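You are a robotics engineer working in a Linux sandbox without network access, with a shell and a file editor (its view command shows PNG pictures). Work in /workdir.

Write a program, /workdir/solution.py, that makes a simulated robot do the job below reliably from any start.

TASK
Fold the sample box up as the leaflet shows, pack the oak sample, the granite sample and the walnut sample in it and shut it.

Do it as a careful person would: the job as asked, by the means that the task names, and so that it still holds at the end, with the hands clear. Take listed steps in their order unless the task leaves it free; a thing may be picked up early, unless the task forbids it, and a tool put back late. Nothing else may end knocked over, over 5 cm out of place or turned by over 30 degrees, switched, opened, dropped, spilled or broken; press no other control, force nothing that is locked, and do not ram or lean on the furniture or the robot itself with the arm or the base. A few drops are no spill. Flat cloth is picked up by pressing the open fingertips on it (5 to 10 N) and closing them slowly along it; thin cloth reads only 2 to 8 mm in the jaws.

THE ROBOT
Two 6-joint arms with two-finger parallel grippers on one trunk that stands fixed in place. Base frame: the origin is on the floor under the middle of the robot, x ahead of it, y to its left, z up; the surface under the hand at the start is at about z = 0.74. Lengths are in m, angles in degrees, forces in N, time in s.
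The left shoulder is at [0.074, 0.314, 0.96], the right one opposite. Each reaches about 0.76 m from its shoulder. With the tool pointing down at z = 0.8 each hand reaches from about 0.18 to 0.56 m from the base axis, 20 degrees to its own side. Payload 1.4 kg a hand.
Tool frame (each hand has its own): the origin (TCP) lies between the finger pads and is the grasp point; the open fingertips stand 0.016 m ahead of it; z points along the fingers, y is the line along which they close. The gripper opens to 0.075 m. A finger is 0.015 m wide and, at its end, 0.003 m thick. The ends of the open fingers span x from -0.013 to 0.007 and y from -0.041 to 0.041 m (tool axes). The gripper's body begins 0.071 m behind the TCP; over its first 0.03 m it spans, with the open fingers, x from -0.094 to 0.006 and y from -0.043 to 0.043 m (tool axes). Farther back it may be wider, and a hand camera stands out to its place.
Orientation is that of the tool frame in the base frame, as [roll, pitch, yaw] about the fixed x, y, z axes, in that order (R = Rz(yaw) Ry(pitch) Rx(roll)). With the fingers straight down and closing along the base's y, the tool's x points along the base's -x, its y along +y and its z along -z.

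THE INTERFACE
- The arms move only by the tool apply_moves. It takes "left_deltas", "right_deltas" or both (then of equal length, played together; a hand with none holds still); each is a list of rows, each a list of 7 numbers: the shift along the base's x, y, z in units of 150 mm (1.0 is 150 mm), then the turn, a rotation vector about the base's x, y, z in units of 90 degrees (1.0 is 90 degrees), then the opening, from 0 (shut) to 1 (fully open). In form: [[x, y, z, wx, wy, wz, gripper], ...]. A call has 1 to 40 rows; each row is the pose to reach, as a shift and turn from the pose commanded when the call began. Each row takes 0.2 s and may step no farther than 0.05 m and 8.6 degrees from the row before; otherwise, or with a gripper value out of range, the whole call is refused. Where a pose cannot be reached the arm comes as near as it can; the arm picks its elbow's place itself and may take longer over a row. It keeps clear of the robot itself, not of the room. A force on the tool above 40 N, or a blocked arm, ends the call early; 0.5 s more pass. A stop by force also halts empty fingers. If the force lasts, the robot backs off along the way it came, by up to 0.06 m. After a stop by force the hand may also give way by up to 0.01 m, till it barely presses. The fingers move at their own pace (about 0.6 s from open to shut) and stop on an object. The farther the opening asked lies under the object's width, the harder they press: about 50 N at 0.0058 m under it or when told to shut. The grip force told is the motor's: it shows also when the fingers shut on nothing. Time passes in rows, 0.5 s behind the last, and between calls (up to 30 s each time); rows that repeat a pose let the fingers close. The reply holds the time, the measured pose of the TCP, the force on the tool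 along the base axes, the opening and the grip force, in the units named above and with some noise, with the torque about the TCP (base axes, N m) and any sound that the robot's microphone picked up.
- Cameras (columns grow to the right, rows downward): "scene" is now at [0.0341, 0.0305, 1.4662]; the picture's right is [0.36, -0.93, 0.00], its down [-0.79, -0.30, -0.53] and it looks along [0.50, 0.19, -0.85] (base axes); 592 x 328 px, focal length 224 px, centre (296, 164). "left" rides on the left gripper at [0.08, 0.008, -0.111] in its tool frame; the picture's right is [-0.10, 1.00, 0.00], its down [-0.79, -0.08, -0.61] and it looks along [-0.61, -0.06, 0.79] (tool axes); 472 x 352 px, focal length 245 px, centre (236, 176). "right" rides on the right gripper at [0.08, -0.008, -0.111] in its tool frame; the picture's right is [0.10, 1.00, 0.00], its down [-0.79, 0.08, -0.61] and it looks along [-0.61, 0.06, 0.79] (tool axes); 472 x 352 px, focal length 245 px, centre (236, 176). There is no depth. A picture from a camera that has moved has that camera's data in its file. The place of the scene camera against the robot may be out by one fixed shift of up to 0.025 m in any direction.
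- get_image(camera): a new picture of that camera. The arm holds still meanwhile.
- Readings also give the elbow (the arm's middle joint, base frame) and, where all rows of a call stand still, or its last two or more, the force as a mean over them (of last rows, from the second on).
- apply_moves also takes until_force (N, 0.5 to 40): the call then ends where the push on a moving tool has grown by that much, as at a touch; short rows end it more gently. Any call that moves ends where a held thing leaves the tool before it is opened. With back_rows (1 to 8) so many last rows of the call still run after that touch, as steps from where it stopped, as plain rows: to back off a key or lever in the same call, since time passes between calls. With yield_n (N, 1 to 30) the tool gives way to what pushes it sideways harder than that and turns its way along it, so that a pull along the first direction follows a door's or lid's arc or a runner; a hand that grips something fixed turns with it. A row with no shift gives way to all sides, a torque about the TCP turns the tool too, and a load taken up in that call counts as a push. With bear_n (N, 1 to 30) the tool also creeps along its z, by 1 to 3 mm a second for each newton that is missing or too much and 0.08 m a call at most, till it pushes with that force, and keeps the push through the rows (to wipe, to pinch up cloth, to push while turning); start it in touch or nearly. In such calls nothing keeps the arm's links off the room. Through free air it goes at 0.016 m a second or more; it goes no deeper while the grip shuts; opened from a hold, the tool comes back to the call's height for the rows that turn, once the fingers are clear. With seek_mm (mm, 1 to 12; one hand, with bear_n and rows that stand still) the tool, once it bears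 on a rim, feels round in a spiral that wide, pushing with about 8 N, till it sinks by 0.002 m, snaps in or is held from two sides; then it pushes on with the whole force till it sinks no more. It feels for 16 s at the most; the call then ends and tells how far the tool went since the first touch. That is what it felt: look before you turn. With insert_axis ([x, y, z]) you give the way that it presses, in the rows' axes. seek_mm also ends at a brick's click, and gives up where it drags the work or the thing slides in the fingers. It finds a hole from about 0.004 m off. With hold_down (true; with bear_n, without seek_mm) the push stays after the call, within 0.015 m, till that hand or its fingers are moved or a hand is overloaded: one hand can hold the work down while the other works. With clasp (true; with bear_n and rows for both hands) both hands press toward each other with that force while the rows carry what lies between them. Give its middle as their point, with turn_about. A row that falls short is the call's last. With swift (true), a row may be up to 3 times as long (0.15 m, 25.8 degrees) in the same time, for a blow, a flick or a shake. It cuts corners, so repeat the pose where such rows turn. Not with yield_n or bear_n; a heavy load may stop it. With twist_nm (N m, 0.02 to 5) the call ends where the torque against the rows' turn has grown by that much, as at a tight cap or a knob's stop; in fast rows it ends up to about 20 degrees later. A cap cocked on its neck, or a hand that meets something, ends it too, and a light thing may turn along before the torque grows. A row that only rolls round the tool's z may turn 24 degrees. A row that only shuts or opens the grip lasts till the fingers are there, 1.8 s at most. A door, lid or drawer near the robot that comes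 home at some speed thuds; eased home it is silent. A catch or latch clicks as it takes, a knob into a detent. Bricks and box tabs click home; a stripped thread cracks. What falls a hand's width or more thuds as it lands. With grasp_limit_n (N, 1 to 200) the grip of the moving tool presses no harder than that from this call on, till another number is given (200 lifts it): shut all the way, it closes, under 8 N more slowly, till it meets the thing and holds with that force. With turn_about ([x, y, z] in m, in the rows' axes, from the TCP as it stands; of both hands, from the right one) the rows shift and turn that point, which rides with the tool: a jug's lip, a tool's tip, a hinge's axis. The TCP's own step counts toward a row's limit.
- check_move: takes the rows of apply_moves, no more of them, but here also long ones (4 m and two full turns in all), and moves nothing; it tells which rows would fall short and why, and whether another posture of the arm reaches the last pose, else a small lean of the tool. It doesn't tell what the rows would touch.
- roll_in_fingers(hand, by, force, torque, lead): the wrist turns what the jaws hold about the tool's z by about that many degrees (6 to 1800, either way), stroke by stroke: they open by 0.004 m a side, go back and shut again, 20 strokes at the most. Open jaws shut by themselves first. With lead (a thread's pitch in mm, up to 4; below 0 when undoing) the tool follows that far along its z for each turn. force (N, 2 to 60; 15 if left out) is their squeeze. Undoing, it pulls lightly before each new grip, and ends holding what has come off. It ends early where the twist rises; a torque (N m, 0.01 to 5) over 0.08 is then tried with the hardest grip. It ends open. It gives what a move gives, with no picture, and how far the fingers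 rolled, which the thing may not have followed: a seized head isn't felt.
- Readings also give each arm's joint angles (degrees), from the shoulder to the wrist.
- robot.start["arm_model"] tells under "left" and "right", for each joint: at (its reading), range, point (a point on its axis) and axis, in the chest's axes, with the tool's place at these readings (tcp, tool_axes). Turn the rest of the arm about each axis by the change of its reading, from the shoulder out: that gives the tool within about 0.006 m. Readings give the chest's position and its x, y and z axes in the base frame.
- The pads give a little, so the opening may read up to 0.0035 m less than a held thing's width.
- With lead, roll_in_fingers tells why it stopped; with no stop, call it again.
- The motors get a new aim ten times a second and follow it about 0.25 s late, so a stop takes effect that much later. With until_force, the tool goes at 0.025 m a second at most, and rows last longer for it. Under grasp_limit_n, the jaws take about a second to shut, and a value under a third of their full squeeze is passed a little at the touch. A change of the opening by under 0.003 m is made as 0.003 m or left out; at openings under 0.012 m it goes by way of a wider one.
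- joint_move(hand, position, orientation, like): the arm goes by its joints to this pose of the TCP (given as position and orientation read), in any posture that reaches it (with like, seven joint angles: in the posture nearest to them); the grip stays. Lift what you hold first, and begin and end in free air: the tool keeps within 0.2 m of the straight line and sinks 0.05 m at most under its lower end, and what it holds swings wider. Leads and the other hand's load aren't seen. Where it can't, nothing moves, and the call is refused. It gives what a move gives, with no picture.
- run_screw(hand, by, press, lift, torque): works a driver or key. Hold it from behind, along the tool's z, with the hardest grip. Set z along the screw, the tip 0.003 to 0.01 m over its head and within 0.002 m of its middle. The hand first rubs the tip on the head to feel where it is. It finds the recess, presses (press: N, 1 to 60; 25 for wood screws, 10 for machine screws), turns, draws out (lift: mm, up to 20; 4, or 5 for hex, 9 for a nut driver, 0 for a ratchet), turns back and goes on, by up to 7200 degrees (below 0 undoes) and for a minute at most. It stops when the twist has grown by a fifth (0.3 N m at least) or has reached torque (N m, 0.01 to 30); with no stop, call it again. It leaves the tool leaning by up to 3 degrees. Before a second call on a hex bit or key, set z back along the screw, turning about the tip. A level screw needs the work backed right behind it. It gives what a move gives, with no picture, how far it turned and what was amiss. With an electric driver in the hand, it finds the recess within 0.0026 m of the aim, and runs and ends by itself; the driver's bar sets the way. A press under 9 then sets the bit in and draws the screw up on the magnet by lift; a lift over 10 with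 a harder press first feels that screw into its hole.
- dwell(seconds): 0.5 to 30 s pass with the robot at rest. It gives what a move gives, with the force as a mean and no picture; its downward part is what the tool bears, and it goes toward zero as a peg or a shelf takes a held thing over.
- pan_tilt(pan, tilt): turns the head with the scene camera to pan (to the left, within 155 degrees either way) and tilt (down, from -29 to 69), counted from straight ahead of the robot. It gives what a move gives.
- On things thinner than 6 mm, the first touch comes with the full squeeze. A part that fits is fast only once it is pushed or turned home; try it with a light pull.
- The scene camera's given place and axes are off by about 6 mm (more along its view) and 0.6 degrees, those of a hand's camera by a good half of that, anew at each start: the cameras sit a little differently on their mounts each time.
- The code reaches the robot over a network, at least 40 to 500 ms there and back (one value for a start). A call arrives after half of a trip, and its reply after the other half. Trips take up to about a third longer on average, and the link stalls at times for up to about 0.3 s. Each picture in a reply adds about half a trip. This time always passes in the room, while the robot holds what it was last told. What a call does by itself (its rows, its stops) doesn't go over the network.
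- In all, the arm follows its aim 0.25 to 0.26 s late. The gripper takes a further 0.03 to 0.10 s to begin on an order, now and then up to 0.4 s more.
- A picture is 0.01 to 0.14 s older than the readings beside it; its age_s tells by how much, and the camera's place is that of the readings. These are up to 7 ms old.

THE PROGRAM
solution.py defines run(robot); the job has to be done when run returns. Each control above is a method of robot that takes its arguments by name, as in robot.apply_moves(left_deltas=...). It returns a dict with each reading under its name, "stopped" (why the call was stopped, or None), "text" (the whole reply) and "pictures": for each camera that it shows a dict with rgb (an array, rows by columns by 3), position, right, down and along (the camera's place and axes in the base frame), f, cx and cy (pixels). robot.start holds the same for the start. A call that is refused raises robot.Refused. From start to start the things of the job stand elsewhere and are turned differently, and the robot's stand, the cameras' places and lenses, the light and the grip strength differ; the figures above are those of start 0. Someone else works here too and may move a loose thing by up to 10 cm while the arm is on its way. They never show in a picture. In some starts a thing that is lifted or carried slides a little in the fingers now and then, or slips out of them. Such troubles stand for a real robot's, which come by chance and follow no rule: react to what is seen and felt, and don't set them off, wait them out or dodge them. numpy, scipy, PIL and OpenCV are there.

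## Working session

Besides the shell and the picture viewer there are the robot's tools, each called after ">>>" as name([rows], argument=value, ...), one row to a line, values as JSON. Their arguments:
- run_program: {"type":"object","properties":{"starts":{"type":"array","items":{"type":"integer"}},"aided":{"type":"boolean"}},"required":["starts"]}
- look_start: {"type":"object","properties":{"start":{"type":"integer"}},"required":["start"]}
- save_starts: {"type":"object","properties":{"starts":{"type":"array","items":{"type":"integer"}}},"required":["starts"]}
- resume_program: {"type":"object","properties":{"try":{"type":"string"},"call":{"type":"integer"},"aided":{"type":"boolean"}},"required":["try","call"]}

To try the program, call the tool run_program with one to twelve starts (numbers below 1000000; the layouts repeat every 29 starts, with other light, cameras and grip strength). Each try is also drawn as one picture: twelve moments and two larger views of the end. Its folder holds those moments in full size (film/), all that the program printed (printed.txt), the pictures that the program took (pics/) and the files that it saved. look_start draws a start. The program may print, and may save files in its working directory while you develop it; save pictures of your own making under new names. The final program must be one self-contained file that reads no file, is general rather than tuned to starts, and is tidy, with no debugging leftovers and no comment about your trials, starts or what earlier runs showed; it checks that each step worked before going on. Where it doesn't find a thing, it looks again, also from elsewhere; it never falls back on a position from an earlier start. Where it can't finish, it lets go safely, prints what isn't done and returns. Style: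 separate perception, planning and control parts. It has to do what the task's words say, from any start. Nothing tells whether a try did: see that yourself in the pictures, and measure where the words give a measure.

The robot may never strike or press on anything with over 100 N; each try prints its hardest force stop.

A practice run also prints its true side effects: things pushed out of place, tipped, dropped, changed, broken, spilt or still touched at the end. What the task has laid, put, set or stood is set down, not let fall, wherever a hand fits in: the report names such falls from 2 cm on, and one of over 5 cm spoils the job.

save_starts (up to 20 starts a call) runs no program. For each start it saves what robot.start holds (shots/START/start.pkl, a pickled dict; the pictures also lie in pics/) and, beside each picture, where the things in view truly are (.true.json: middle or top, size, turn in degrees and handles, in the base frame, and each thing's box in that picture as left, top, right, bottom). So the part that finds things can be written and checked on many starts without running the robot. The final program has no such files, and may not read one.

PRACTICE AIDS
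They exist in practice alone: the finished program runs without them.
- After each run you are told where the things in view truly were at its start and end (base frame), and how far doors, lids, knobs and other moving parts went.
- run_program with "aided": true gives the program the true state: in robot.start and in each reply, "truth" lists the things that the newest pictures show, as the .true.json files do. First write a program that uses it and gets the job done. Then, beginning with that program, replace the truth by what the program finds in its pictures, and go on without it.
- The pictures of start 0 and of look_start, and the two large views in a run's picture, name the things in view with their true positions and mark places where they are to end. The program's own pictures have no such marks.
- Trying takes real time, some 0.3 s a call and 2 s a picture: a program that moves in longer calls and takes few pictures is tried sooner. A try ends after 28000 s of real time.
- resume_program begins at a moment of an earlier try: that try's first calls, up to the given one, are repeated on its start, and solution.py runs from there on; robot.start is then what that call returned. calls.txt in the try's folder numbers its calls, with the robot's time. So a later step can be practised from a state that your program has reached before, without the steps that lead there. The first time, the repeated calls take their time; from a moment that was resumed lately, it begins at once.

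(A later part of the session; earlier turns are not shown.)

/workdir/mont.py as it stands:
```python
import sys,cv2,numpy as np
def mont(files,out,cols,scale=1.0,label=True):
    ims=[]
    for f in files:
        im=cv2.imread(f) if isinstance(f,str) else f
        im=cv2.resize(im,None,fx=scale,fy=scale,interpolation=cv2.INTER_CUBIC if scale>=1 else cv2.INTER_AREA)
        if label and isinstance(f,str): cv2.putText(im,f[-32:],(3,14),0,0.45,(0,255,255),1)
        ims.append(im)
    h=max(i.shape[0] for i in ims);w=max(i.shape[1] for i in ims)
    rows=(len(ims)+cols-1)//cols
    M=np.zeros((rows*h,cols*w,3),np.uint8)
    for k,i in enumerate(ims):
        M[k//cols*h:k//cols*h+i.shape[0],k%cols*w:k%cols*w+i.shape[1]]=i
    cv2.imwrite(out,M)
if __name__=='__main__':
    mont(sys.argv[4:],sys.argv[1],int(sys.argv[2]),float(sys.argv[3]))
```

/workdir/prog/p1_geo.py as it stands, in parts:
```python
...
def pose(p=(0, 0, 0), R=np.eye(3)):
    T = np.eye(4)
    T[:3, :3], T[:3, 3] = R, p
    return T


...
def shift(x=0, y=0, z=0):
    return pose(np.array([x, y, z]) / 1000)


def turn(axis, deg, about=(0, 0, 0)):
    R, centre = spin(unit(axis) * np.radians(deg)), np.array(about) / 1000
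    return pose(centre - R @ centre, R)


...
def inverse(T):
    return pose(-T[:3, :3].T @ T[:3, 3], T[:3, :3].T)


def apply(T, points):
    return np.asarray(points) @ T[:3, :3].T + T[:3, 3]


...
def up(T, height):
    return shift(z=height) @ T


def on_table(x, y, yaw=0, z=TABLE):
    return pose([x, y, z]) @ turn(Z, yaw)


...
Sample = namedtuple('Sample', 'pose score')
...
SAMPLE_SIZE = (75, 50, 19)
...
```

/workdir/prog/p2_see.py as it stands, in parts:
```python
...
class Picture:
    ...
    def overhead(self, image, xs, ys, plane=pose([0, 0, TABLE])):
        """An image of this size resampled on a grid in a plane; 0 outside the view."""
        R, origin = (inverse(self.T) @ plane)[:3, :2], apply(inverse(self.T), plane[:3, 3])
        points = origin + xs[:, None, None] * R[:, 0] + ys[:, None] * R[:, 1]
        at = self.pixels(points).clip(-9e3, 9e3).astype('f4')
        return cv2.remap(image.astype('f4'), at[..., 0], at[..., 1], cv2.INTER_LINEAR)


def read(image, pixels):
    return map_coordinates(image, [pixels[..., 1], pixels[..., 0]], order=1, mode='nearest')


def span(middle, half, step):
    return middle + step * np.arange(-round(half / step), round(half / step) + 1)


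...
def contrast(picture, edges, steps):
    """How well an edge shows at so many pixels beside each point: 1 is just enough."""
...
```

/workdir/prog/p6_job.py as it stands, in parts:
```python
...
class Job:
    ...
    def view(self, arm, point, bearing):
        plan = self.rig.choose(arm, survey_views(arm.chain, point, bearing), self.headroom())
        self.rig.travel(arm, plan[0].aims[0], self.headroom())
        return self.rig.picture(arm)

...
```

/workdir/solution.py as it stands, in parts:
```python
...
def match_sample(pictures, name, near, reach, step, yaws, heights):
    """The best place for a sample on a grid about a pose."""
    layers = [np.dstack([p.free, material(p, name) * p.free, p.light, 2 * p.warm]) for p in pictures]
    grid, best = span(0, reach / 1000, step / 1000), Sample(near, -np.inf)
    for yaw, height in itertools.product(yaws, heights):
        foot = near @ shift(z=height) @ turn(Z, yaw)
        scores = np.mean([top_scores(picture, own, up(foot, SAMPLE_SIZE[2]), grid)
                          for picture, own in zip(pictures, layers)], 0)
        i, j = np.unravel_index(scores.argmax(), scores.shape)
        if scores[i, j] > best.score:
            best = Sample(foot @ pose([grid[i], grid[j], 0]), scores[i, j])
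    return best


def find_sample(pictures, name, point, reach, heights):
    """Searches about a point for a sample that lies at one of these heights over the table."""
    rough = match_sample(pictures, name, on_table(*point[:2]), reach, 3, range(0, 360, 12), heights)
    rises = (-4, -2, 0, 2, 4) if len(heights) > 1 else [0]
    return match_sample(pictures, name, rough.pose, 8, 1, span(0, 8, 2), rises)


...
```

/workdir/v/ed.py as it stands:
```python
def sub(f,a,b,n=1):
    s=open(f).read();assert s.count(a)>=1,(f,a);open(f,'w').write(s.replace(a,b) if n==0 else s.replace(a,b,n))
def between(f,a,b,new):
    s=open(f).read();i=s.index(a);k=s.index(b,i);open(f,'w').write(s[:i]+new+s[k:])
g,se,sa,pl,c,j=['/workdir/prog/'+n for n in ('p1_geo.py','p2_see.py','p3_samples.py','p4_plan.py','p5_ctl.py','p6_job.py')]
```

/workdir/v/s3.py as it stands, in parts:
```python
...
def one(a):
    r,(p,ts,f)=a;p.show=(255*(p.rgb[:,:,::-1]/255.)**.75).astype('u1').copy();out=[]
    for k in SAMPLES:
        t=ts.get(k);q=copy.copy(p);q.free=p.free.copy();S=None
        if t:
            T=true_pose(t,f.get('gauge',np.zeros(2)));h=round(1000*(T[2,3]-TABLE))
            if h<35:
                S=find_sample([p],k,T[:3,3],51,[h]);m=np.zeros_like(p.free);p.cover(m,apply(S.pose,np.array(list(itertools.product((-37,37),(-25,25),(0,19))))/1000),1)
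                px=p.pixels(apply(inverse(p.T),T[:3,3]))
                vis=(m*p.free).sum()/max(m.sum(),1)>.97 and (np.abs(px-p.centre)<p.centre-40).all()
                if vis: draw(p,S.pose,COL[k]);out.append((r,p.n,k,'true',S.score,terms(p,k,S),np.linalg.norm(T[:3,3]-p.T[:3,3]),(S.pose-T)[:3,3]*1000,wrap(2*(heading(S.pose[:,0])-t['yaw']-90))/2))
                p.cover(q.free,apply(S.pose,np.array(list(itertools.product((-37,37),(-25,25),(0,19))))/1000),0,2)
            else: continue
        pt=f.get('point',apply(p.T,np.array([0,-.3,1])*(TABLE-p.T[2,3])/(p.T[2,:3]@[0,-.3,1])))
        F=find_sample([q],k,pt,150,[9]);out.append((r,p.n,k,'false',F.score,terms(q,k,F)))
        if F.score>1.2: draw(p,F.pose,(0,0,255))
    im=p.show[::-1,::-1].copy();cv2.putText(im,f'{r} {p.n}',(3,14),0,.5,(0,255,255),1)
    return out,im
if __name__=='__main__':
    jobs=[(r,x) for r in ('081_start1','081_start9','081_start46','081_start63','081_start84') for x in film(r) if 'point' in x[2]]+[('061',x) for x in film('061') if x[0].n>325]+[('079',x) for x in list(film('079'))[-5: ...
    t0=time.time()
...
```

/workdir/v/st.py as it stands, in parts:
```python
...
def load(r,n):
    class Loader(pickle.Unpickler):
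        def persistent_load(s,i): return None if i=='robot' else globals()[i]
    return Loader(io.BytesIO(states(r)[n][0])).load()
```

View /workdir/v/a.png

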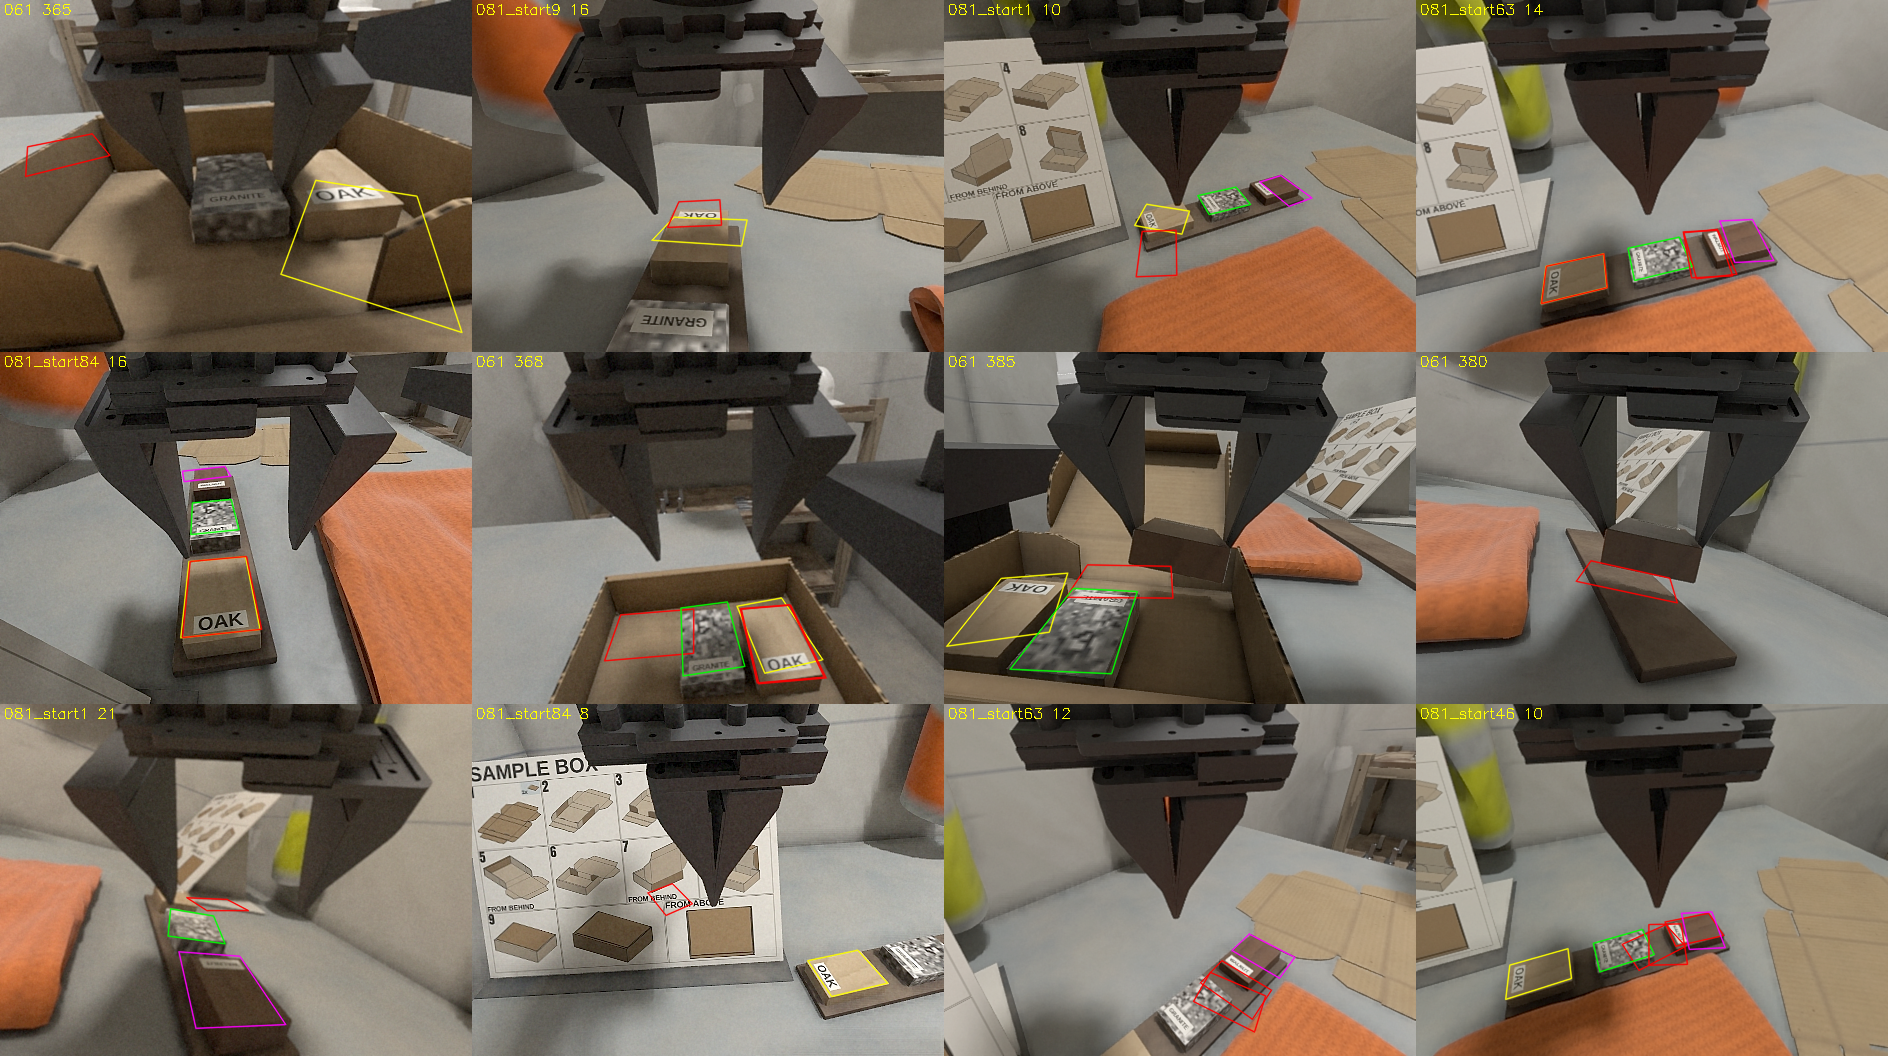

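```bash
cd /workdir; cat > prog/p3_samples.py <<'EOF'
# --- the samples ---

GRAIN = np.array([0.05, 0.03, 0.012])


def rise(value, low, high):
    return np.clip((value - low) / (high - low), 0, 1)


def looks(picture):
    """For each pixel: its brightness, its warmth, how speckled it is and whether it is in view."""
    specks = cv2.blur(np.abs(picture.light - cv2.medianBlur(picture.light, 5)), (3, 3))
    return np.dstack([picture.light, picture.warm, np.minimum(specks, 0.05), picture.free])


class Patches:
    """The looks of rectangles in a level plane, placed at each point of a square grid."""

    def __init__(self, picture, image, plane, grid):
        self.step, self.count = 1000 * (grid[1] - grid[0]), len(grid)
        self.margin = round(46 / self.step)
        wide = span(0, grid[-1] + self.margin * self.step / 1000, self.step / 1000)
        self.sums = np.array(cv2.integral2(picture.overhead(image, wide, wide, plane)), 'f8')

    def __call__(self, *limits):
        """Their means and variances."""
        x0, x1, y0, y1 = np.round(np.array(limits) / self.step + self.margin + 0.5).astype(int)
        strip = self.sums[:, x1:x1 + self.count] - self.sums[:, x0:x0 + self.count]
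        total = strip[:, :, y1:y1 + self.count] - strip[:, :, y0:y0 + self.count]
        mean, square = (total / ((x1 - x0) * (y1 - y0))).transpose(0, 3, 1, 2)
        return mean, square - mean ** 2

    def edges(self):
        """From 0 to 1, how clearly each of the four edges of a sample's face shows."""
        def strip(axis, sign, out):
            half = np.array(SAMPLE_SIZE[:2]) / 2
            limits = [sorted(sign * (half[axis] + np.array([0, out]))), [3 - half[1 - axis], half[1 - axis] - 3]]
            return self(*np.ravel(limits[::1 - 2 * axis]))

        clear = []
        for axis, sign in itertools.product((0, 1), (1, -1)):
            (inner, noise), (outer, more) = strip(axis, sign, -4), strip(axis, sign, 4)
            step = ((inner - outer)[:3] ** 2 / ((noise + more)[:3] + GRAIN[:, None, None] ** 2)).sum(0)
            clear.append(step / (step + 2.5) * (np.minimum(inner[3], outer[3]) > 0.9))
        return np.array(clear)


def sample_scores(picture, image, name, foot, grid):
    """How well a sample fits the picture, at the points of a square grid about a pose.

    Shade does not change how a wood compares with its own label, so that tells oak from walnut.
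    """
    top, bottom = (Patches(picture, image, up(foot, z), grid) for z in (SAMPLE_SIZE[2], 0))
    eye = apply(inverse(foot), picture.T[:3, 3])
    x, y = np.meshgrid((eye[0] - grid) / 0.1, (eye[1] - grid) / 0.1, indexing='ij')
    upper, flank = top.edges(), 0.5 * np.clip([x, -x, y, -y], 0, 1)
    outline = ((1 - flank) * upper + flank * bottom.edges()).mean(0)
    (light, warm, specks, free), noise = top(-14, 14, -21, 21)
    if name == 'granite':
        (light, warm, specks, free), noise = top(-35, 35, -22, 22)
        stuff = rise(specks, 0.012, 0.028) - rise(np.sqrt(np.abs(noise[1])), 0.04, 0.12) - rise(warm, 0.15, 0.3)
        if TERMS is not None: TERMS[:]=[t[len(grid)//2,len(grid)//2] for t in (outline,stuff,specks,warm,np.sqrt(noise[1]))]
        return outline + 0.5 * (stuff - 1) - (free < 0.9)
    ends = np.array([top(18, 31, -16, 16)[0], top(-31, -18, -16, 16)[0]])
    first = ends[0, 1] < ends[1, 1]
    label = np.where(first, ends[0], ends[1])
    (light, warm, specks, free), noise = (np.where(first, a, b) for a, b in
                                          zip(top(-33, 12, -21, 21), top(-12, 33, -21, 21)))
    plain = rise(warm, 0.1, 0.2) - rise(np.sqrt(np.abs(noise[0] + 4 * noise[1])), 0.12, 0.35)
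    dark = 2 * rise(label[0] - light, 0.25, 0.5) - 1
    named = rise(warm - label[1], 0.08, 0.2) * (dark if name == 'walnut' else -dark)
    if TERMS is not None: TERMS[:]=[t[len(grid)//2,len(grid)//2] for t in (outline,plain,warm-label[1],label[0]-light,np.sqrt(noise[0]+4*noise[1]))]
    return outline + 0.5 * (plain - 1) + 0.2 * (named - 1) - (free < 0.9)


TERMS=None
def match_sample(pictures, name, near, reach, step, yaws, heights):
    """The best place for a sample on a grid about a pose."""
    images = [looks(picture) for picture in pictures]
    grid, best = span(0, reach / 1000, step / 1000), Sample(near, -np.inf)
    for yaw, height in itertools.product(yaws, heights):
        foot = near @ shift(z=height) @ turn(Z, yaw)
        scores = np.mean([sample_scores(picture, image, name, foot, grid)
                          for picture, image in zip(pictures, images)], 0)
        i, j = np.unravel_index(scores.argmax(), scores.shape)
        if scores[i, j] > best.score:
            best = Sample(foot @ pose([grid[i], grid[j], 0]), scores[i, j])
    return best


def find_sample(pictures, name, point, reach, heights):
    """Searches about a point for a sample that lies at one of these heights over the table."""
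    rough = match_sample(pictures, name, on_table(*point[:2]), reach, 2.5, range(0, 180, 6), heights)
    return match_sample(pictures, name, rough.pose, 6, 1, span(0, 6, 2), [-6,0,6])

EOF
sed -i 's/F.score>1.2/F.score>.3/; s/Pool(4)/Pool(2)/' v/s3.py; sed -i "s/if x\[0\].n>325\]/if x[0].n in (329,344,346,347,351,352,368,370,374,375,391,393)]/" v/s3.py; python3 v/s3.py
```

```text
44 44.15475869178772
oak 28 median 0.54 [0.56 1.   0.3  0.13 0.06]
  T 081_start1 21 -0.02 [0.25 0.86 0.01 0.13 0.14] 0.38 [71. 21.  0.] 66
  T 079 736 0.05 [ 0.05  1.    0.86 -0.48  0.1 ] 0.40 [-72. -18.   6.] 68
  T 081_start84 14 0.13 [0.5  0.64 0.35 0.37 0.2 ] 0.39 [ -6. -16.  -6.] 2
  T 081_start63 16 0.18 [ 0.44  0.51  0.19 -0.27  0.23] 0.20 [ -1. -26.  -6.] -87
  T 081_start9 12 0.18 [0.31 0.73 0.43 0.04 0.18] 0.37 [ 29. -33.  -6.] -90
  F 081_start84 20 0.70 [ 0.7   1.    0.23 -0.04  0.1 ]
  F 081_start46 20 0.61 [0.61 1.   0.29 0.12 0.09]
  F 079 743 0.51 [ 0.54  1.    0.18 -0.34  0.08]
  F 081_start63 21 0.49 [ 0.5   0.99  0.31 -0.27  0.12]
granite 28 median 0.53 [0.53 1.   0.05 0.07 0.02]
  T 061 351 0.38 [0.38 1.   0.04 0.07 0.04] 0.16 [ 8. -8.  0.] -2
  T 081_start1 21 0.38 [0.38 1.   0.04 0.   0.02] 0.28 [-11. -21.   0.] -6
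  T 081_start9 18 0.42 [0.42 0.99 0.04 0.12 0.04] 0.20 [  4. -29.   0.] 0
  T 081_start1 16 0.42 [0.42 1.   0.05 0.05 0.02] 0.29 [2. 4. 0.] -2
  T 081_start1 14 0.43 [0.43 1.   0.05 0.06 0.02] 0.48 [10. -0.  0.] -4
  F 081_start84 8 0.24 [0.24 1.   0.03 0.08 0.02]
  F 061 374 0.23 [0.23 1.   0.03 0.02 0.02]
  F 081_start1 21 0.20 [0.2  1.   0.03 0.   0.02]
  F 079 732 0.19 [0.27 0.85 0.03 0.14 0.05]
walnut 31 median 0.7 [0.7  1.   0.43 0.77 0.07]
  T 061 351 -0.23 [0.27 0.   0.31 0.93 1.13] 0.26 [17. 46. -6.] -2
  T 081_start1 18 -0.19 [0.31 0.   0.39 0.79 1.18] 0.28 [ 6. 45.  0.] 0
  T 081_start1 16 -0.06 [ 0.14  1.    0.07 -0.12  0.02] 0.38 [-42. -42.   0.] 16
  T 079 739 -0.05 [0.15 1.   0.05 0.05 0.04] 0.39 [-73.  26.   0.] 20
  T 081_start1 21 0.34 [0.34 1.   0.45 0.93 0.12] 0.20 [-5. -4. -6.] 0
  F 081_start46 10 0.66 [0.66 1.   0.37 0.5  0.1 ]
  F 081_start63 10 0.38 [ 0.58  1.    0.07 -0.59  0.03]
  F 081_start84 10 0.36 [ 0.76  1.    0.28 -0.17  0.05]
  F 081_start9 16 0.34 [0.53 1.   0.09 0.52 0.08]
```

```bash
cd /workdir; cat > v/s4.py <<'EOF'
import pickle,sys
sys.path.insert(0,'/workdir')
from mont import mont
res=pickle.load(open('v/res.pkl','rb'));want=[tuple(a.split(':')) for a in sys.argv[1:]]
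mont([im[100:] for r,n in want for out,im in res if out and out[0][0].endswith(r) and out[0][1]==int(n)],'v/a.png',4,1.0)
EOF
python3 v/s4.py start84:14 start63:16 start9:12 start84:20 start46:20 079:743 start63:21 start1:21 start46:10 start63:10 start84:10 start9:16 061:368 061:391 start1:10 start63:14
```

```text
(no output)
```

View /workdir/v/a.png

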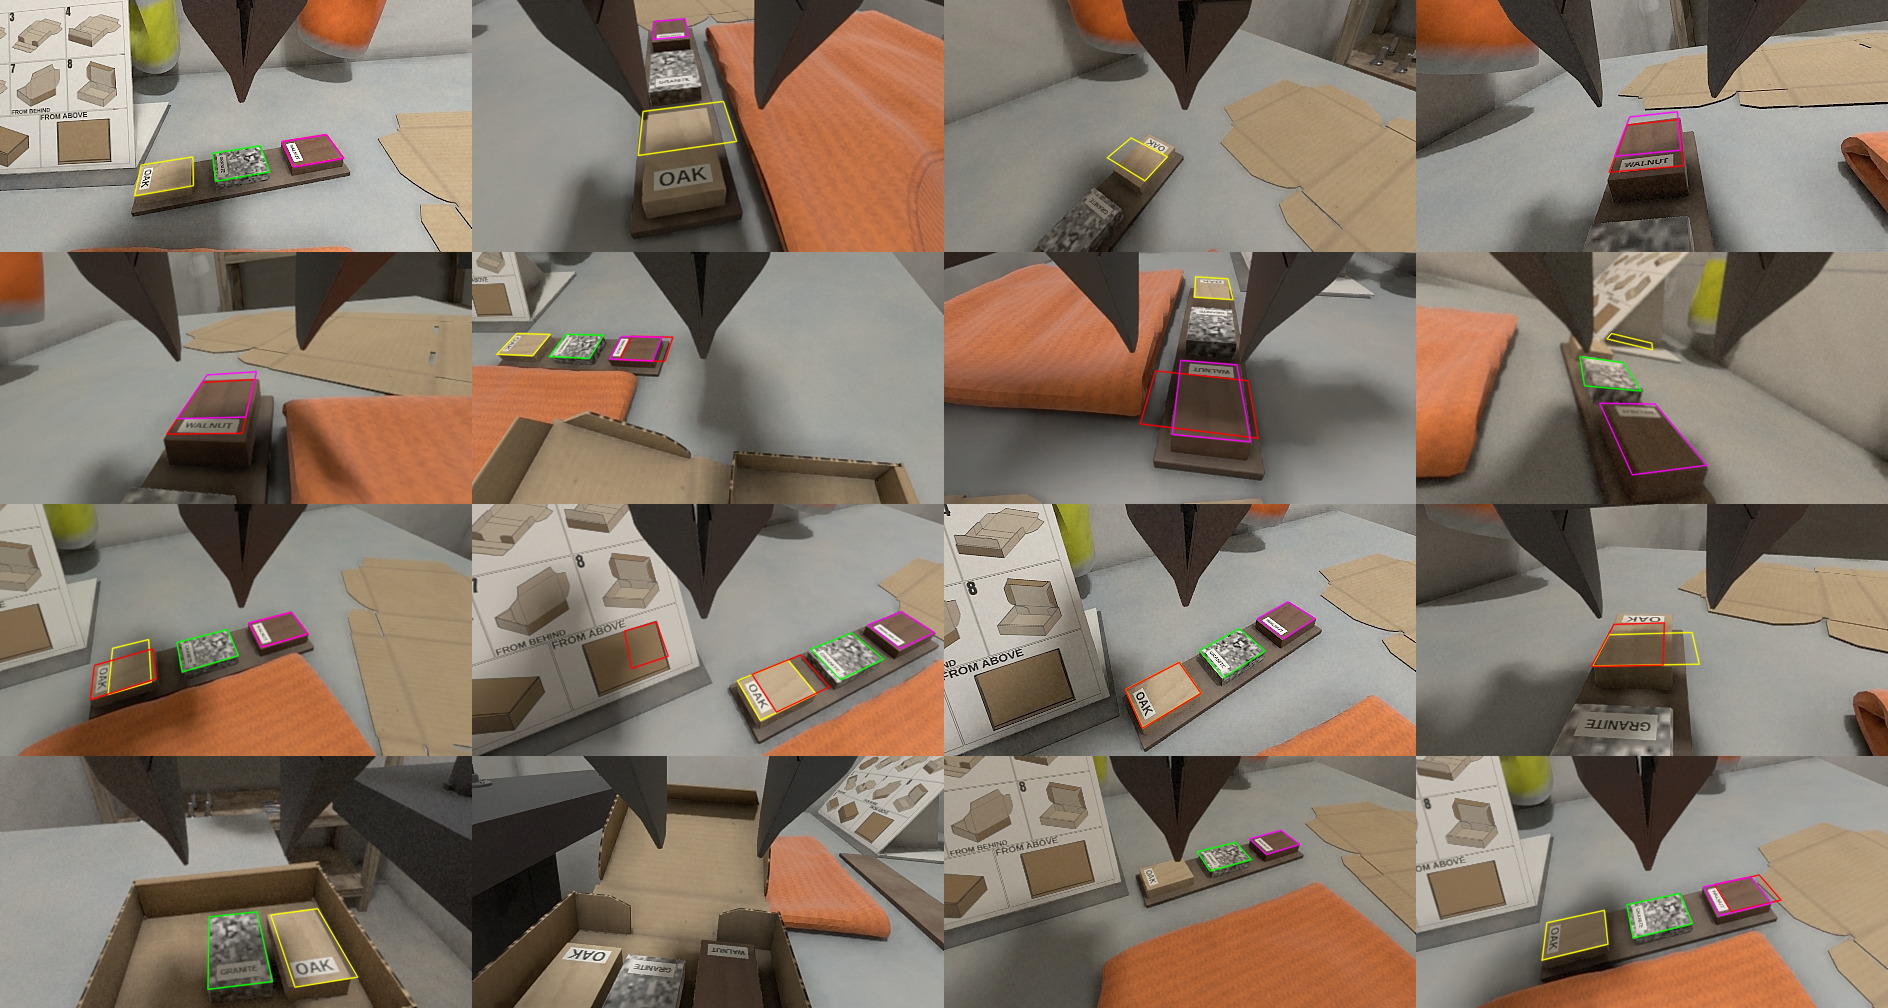

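```bash
cd /workdir; python3 - <<'EOF'
exec(open('/workdir/v/ed.py').read())
between(sa,"    def edges(self)","TERMS=None",'''    def contrast(self, inside, outside):
        """From 0 to 1, how clearly two rectangles differ."""
        (inner, noise), (outer, more) = self(*inside), self(*outside)
        step = ((inner - outer)[:3] ** 2 / ((noise + more)[:3] + GRAIN)).sum(0)
        return step / (step + 2.5) * (np.minimum(inner[3], outer[3]) > 0.9)

    def edge(self, axis, sign):
        """How clearly an edge of a sample's face shows. Shade may lie on one half of it."""
        at, half = sign * SAMPLE_SIZE[axis] / 2, SAMPLE_SIZE[1 - axis] / 2 - 3
        halves = [[np.ravel([across, along][::1 - 2 * axis]) for across in ((at - 4, at), (at, at + 4))]
                  for along in ((-half, 0), (0, half))]
        return np.mean([self.contrast(*pair) for pair in halves], 0)


def granite_score(top):
    (_, warm, specks, _), noise = top(-35, 35, -22, 22)
    return 0.5 * (rise(specks, 0.012, 0.028) - 1 - rise(noise[1], 0.002, 0.014) - rise(warm, 0.15, 0.3))


def wood_score(top, name):
    """Shade does not change how a wood compares with its own label, so that tells oak from walnut."""
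    scores, names = [], []
    for s in (1, -1):
        (_, warm, _, _), noise = top(*sorted((-33 * s, 12 * s)), -21, 21)
        label, beside = (top(*sorted((s * near, s * far)), -16, 16)[0] for near, far in ((20, 32), (3, 12)))
        labelled = rise(beside[1] - label[1], 0.08, 0.2) * rise(label[2], 0.006, 0.018)
        dark = 2 * rise(label[0] - beside[0], 0.25, 0.45) - 1
        plain = rise(warm, 0.1, 0.2) - rise(noise[0] / 12 + noise[1], 0.003, 0.025)
        scores.append(0.5 * (plain - 1) + 0.25 * (labelled - 1))
        names.append(labelled * (dark if name == 'oak' else -dark))
    return np.max(scores, 0) - 0.5 * np.max(names, 0).clip(0)


def sample_scores(picture, image, name, foot, grid):
    """How well a sample fits the picture, at the points of a square grid about a pose."""
    top, bottom = (Patches(picture, image, up(foot, z), grid) for z in (SAMPLE_SIZE[2], 0))
    eye, outline = apply(inverse(foot), picture.T[:3, 3]), 0
    for axis, sign in itertools.product((0, 1), (1, -1)):
        flank = 0.5 * rise(sign * np.expand_dims(eye[axis] - grid, 1 - axis), 0.03, 0.1)
        outline += (1 - flank) * top.edge(axis, sign) / 4
        if flank.any():
            outline += flank * bottom.edge(axis, sign) / 4
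    if TERMS is not None: TERMS[:]=[t[len(grid)//2,len(grid)//2] for t in (outline,)]
    return outline + (granite_score(top) if name == 'granite' else wood_score(top, name))


''')
sub(sa,"GRAIN = np.array([0.05, 0.03, 0.012])","GRAIN = np.array([0.05, 0.03, 0.012])[:, None, None] ** 2")
EOF
python3 v/s3.py
```

```text
44 60.18292212486267
oak 28 median 0.65 [0.66]
  T 081_start1 21 0.06 [0.33] 0.38 [67. 23.  0.] 70
  T 079 736 0.09 [0.09] 0.40 [-62.  29.  -6.] -70
  T 081_start9 18 0.35 [0.35] 0.28 [  9. -31.   6.] 0
  T 081_start9 16 0.36 [0.45] 0.19 [ 11. -37.   6.] -2
  T 081_start9 20 0.36 [0.36] 0.38 [ 14. -21.   6.] -84
  F 081_start84 20 0.76 [0.76]
  F 081_start46 20 0.66 [0.66]
  F 081_start9 14 0.57 [0.58]
  F 079 743 0.56 [0.56]
granite 28 median 0.57 [0.57]
  T 081_start1 21 0.43 [0.43] 0.28 [-11. -22.   0.] -4
  T 081_start1 16 0.43 [0.43] 0.29 [2. 0. 0.] -2
  T 061 351 0.47 [0.47] 0.16 [ 9. -8.  0.] 0
  T 081_start1 14 0.49 [0.49] 0.48 [11. -1.  0.] -4
  T 081_start84 18 0.53 [0.53] 0.20 [ -1. -15.   0.] 2
  F 081_start9 18 0.39 [0.4]
  F 081_start63 16 0.31 [0.31]
  F 081_start84 16 0.28 [0.28]
  F 081_start84 8 0.28 [0.28]
walnut 29 median 0.73 [0.73]
  T 079 729 -0.11 [0.39] 0.57 [-4. 46. -6.] -88
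  T 081_start1 16 0.16 [0.17] 0.38 [-49. -20.   0.] 10
  T 081_start1 21 0.35 [0.35] 0.20 [ -5. -10.  -6.] 0
  T 081_start63 16 0.52 [0.52] 0.37 [ 14. -24.   0.] 7
  T 061 374 0.57 [0.62] 0.16 [14. 19.  0.] 0
  F 081_start46 10 0.71 [0.71]
  F 061 368 0.39 [0.65]
  F 081_start84 10 0.36 [0.61]
  F 081_start9 16 0.36 [0.38]
```

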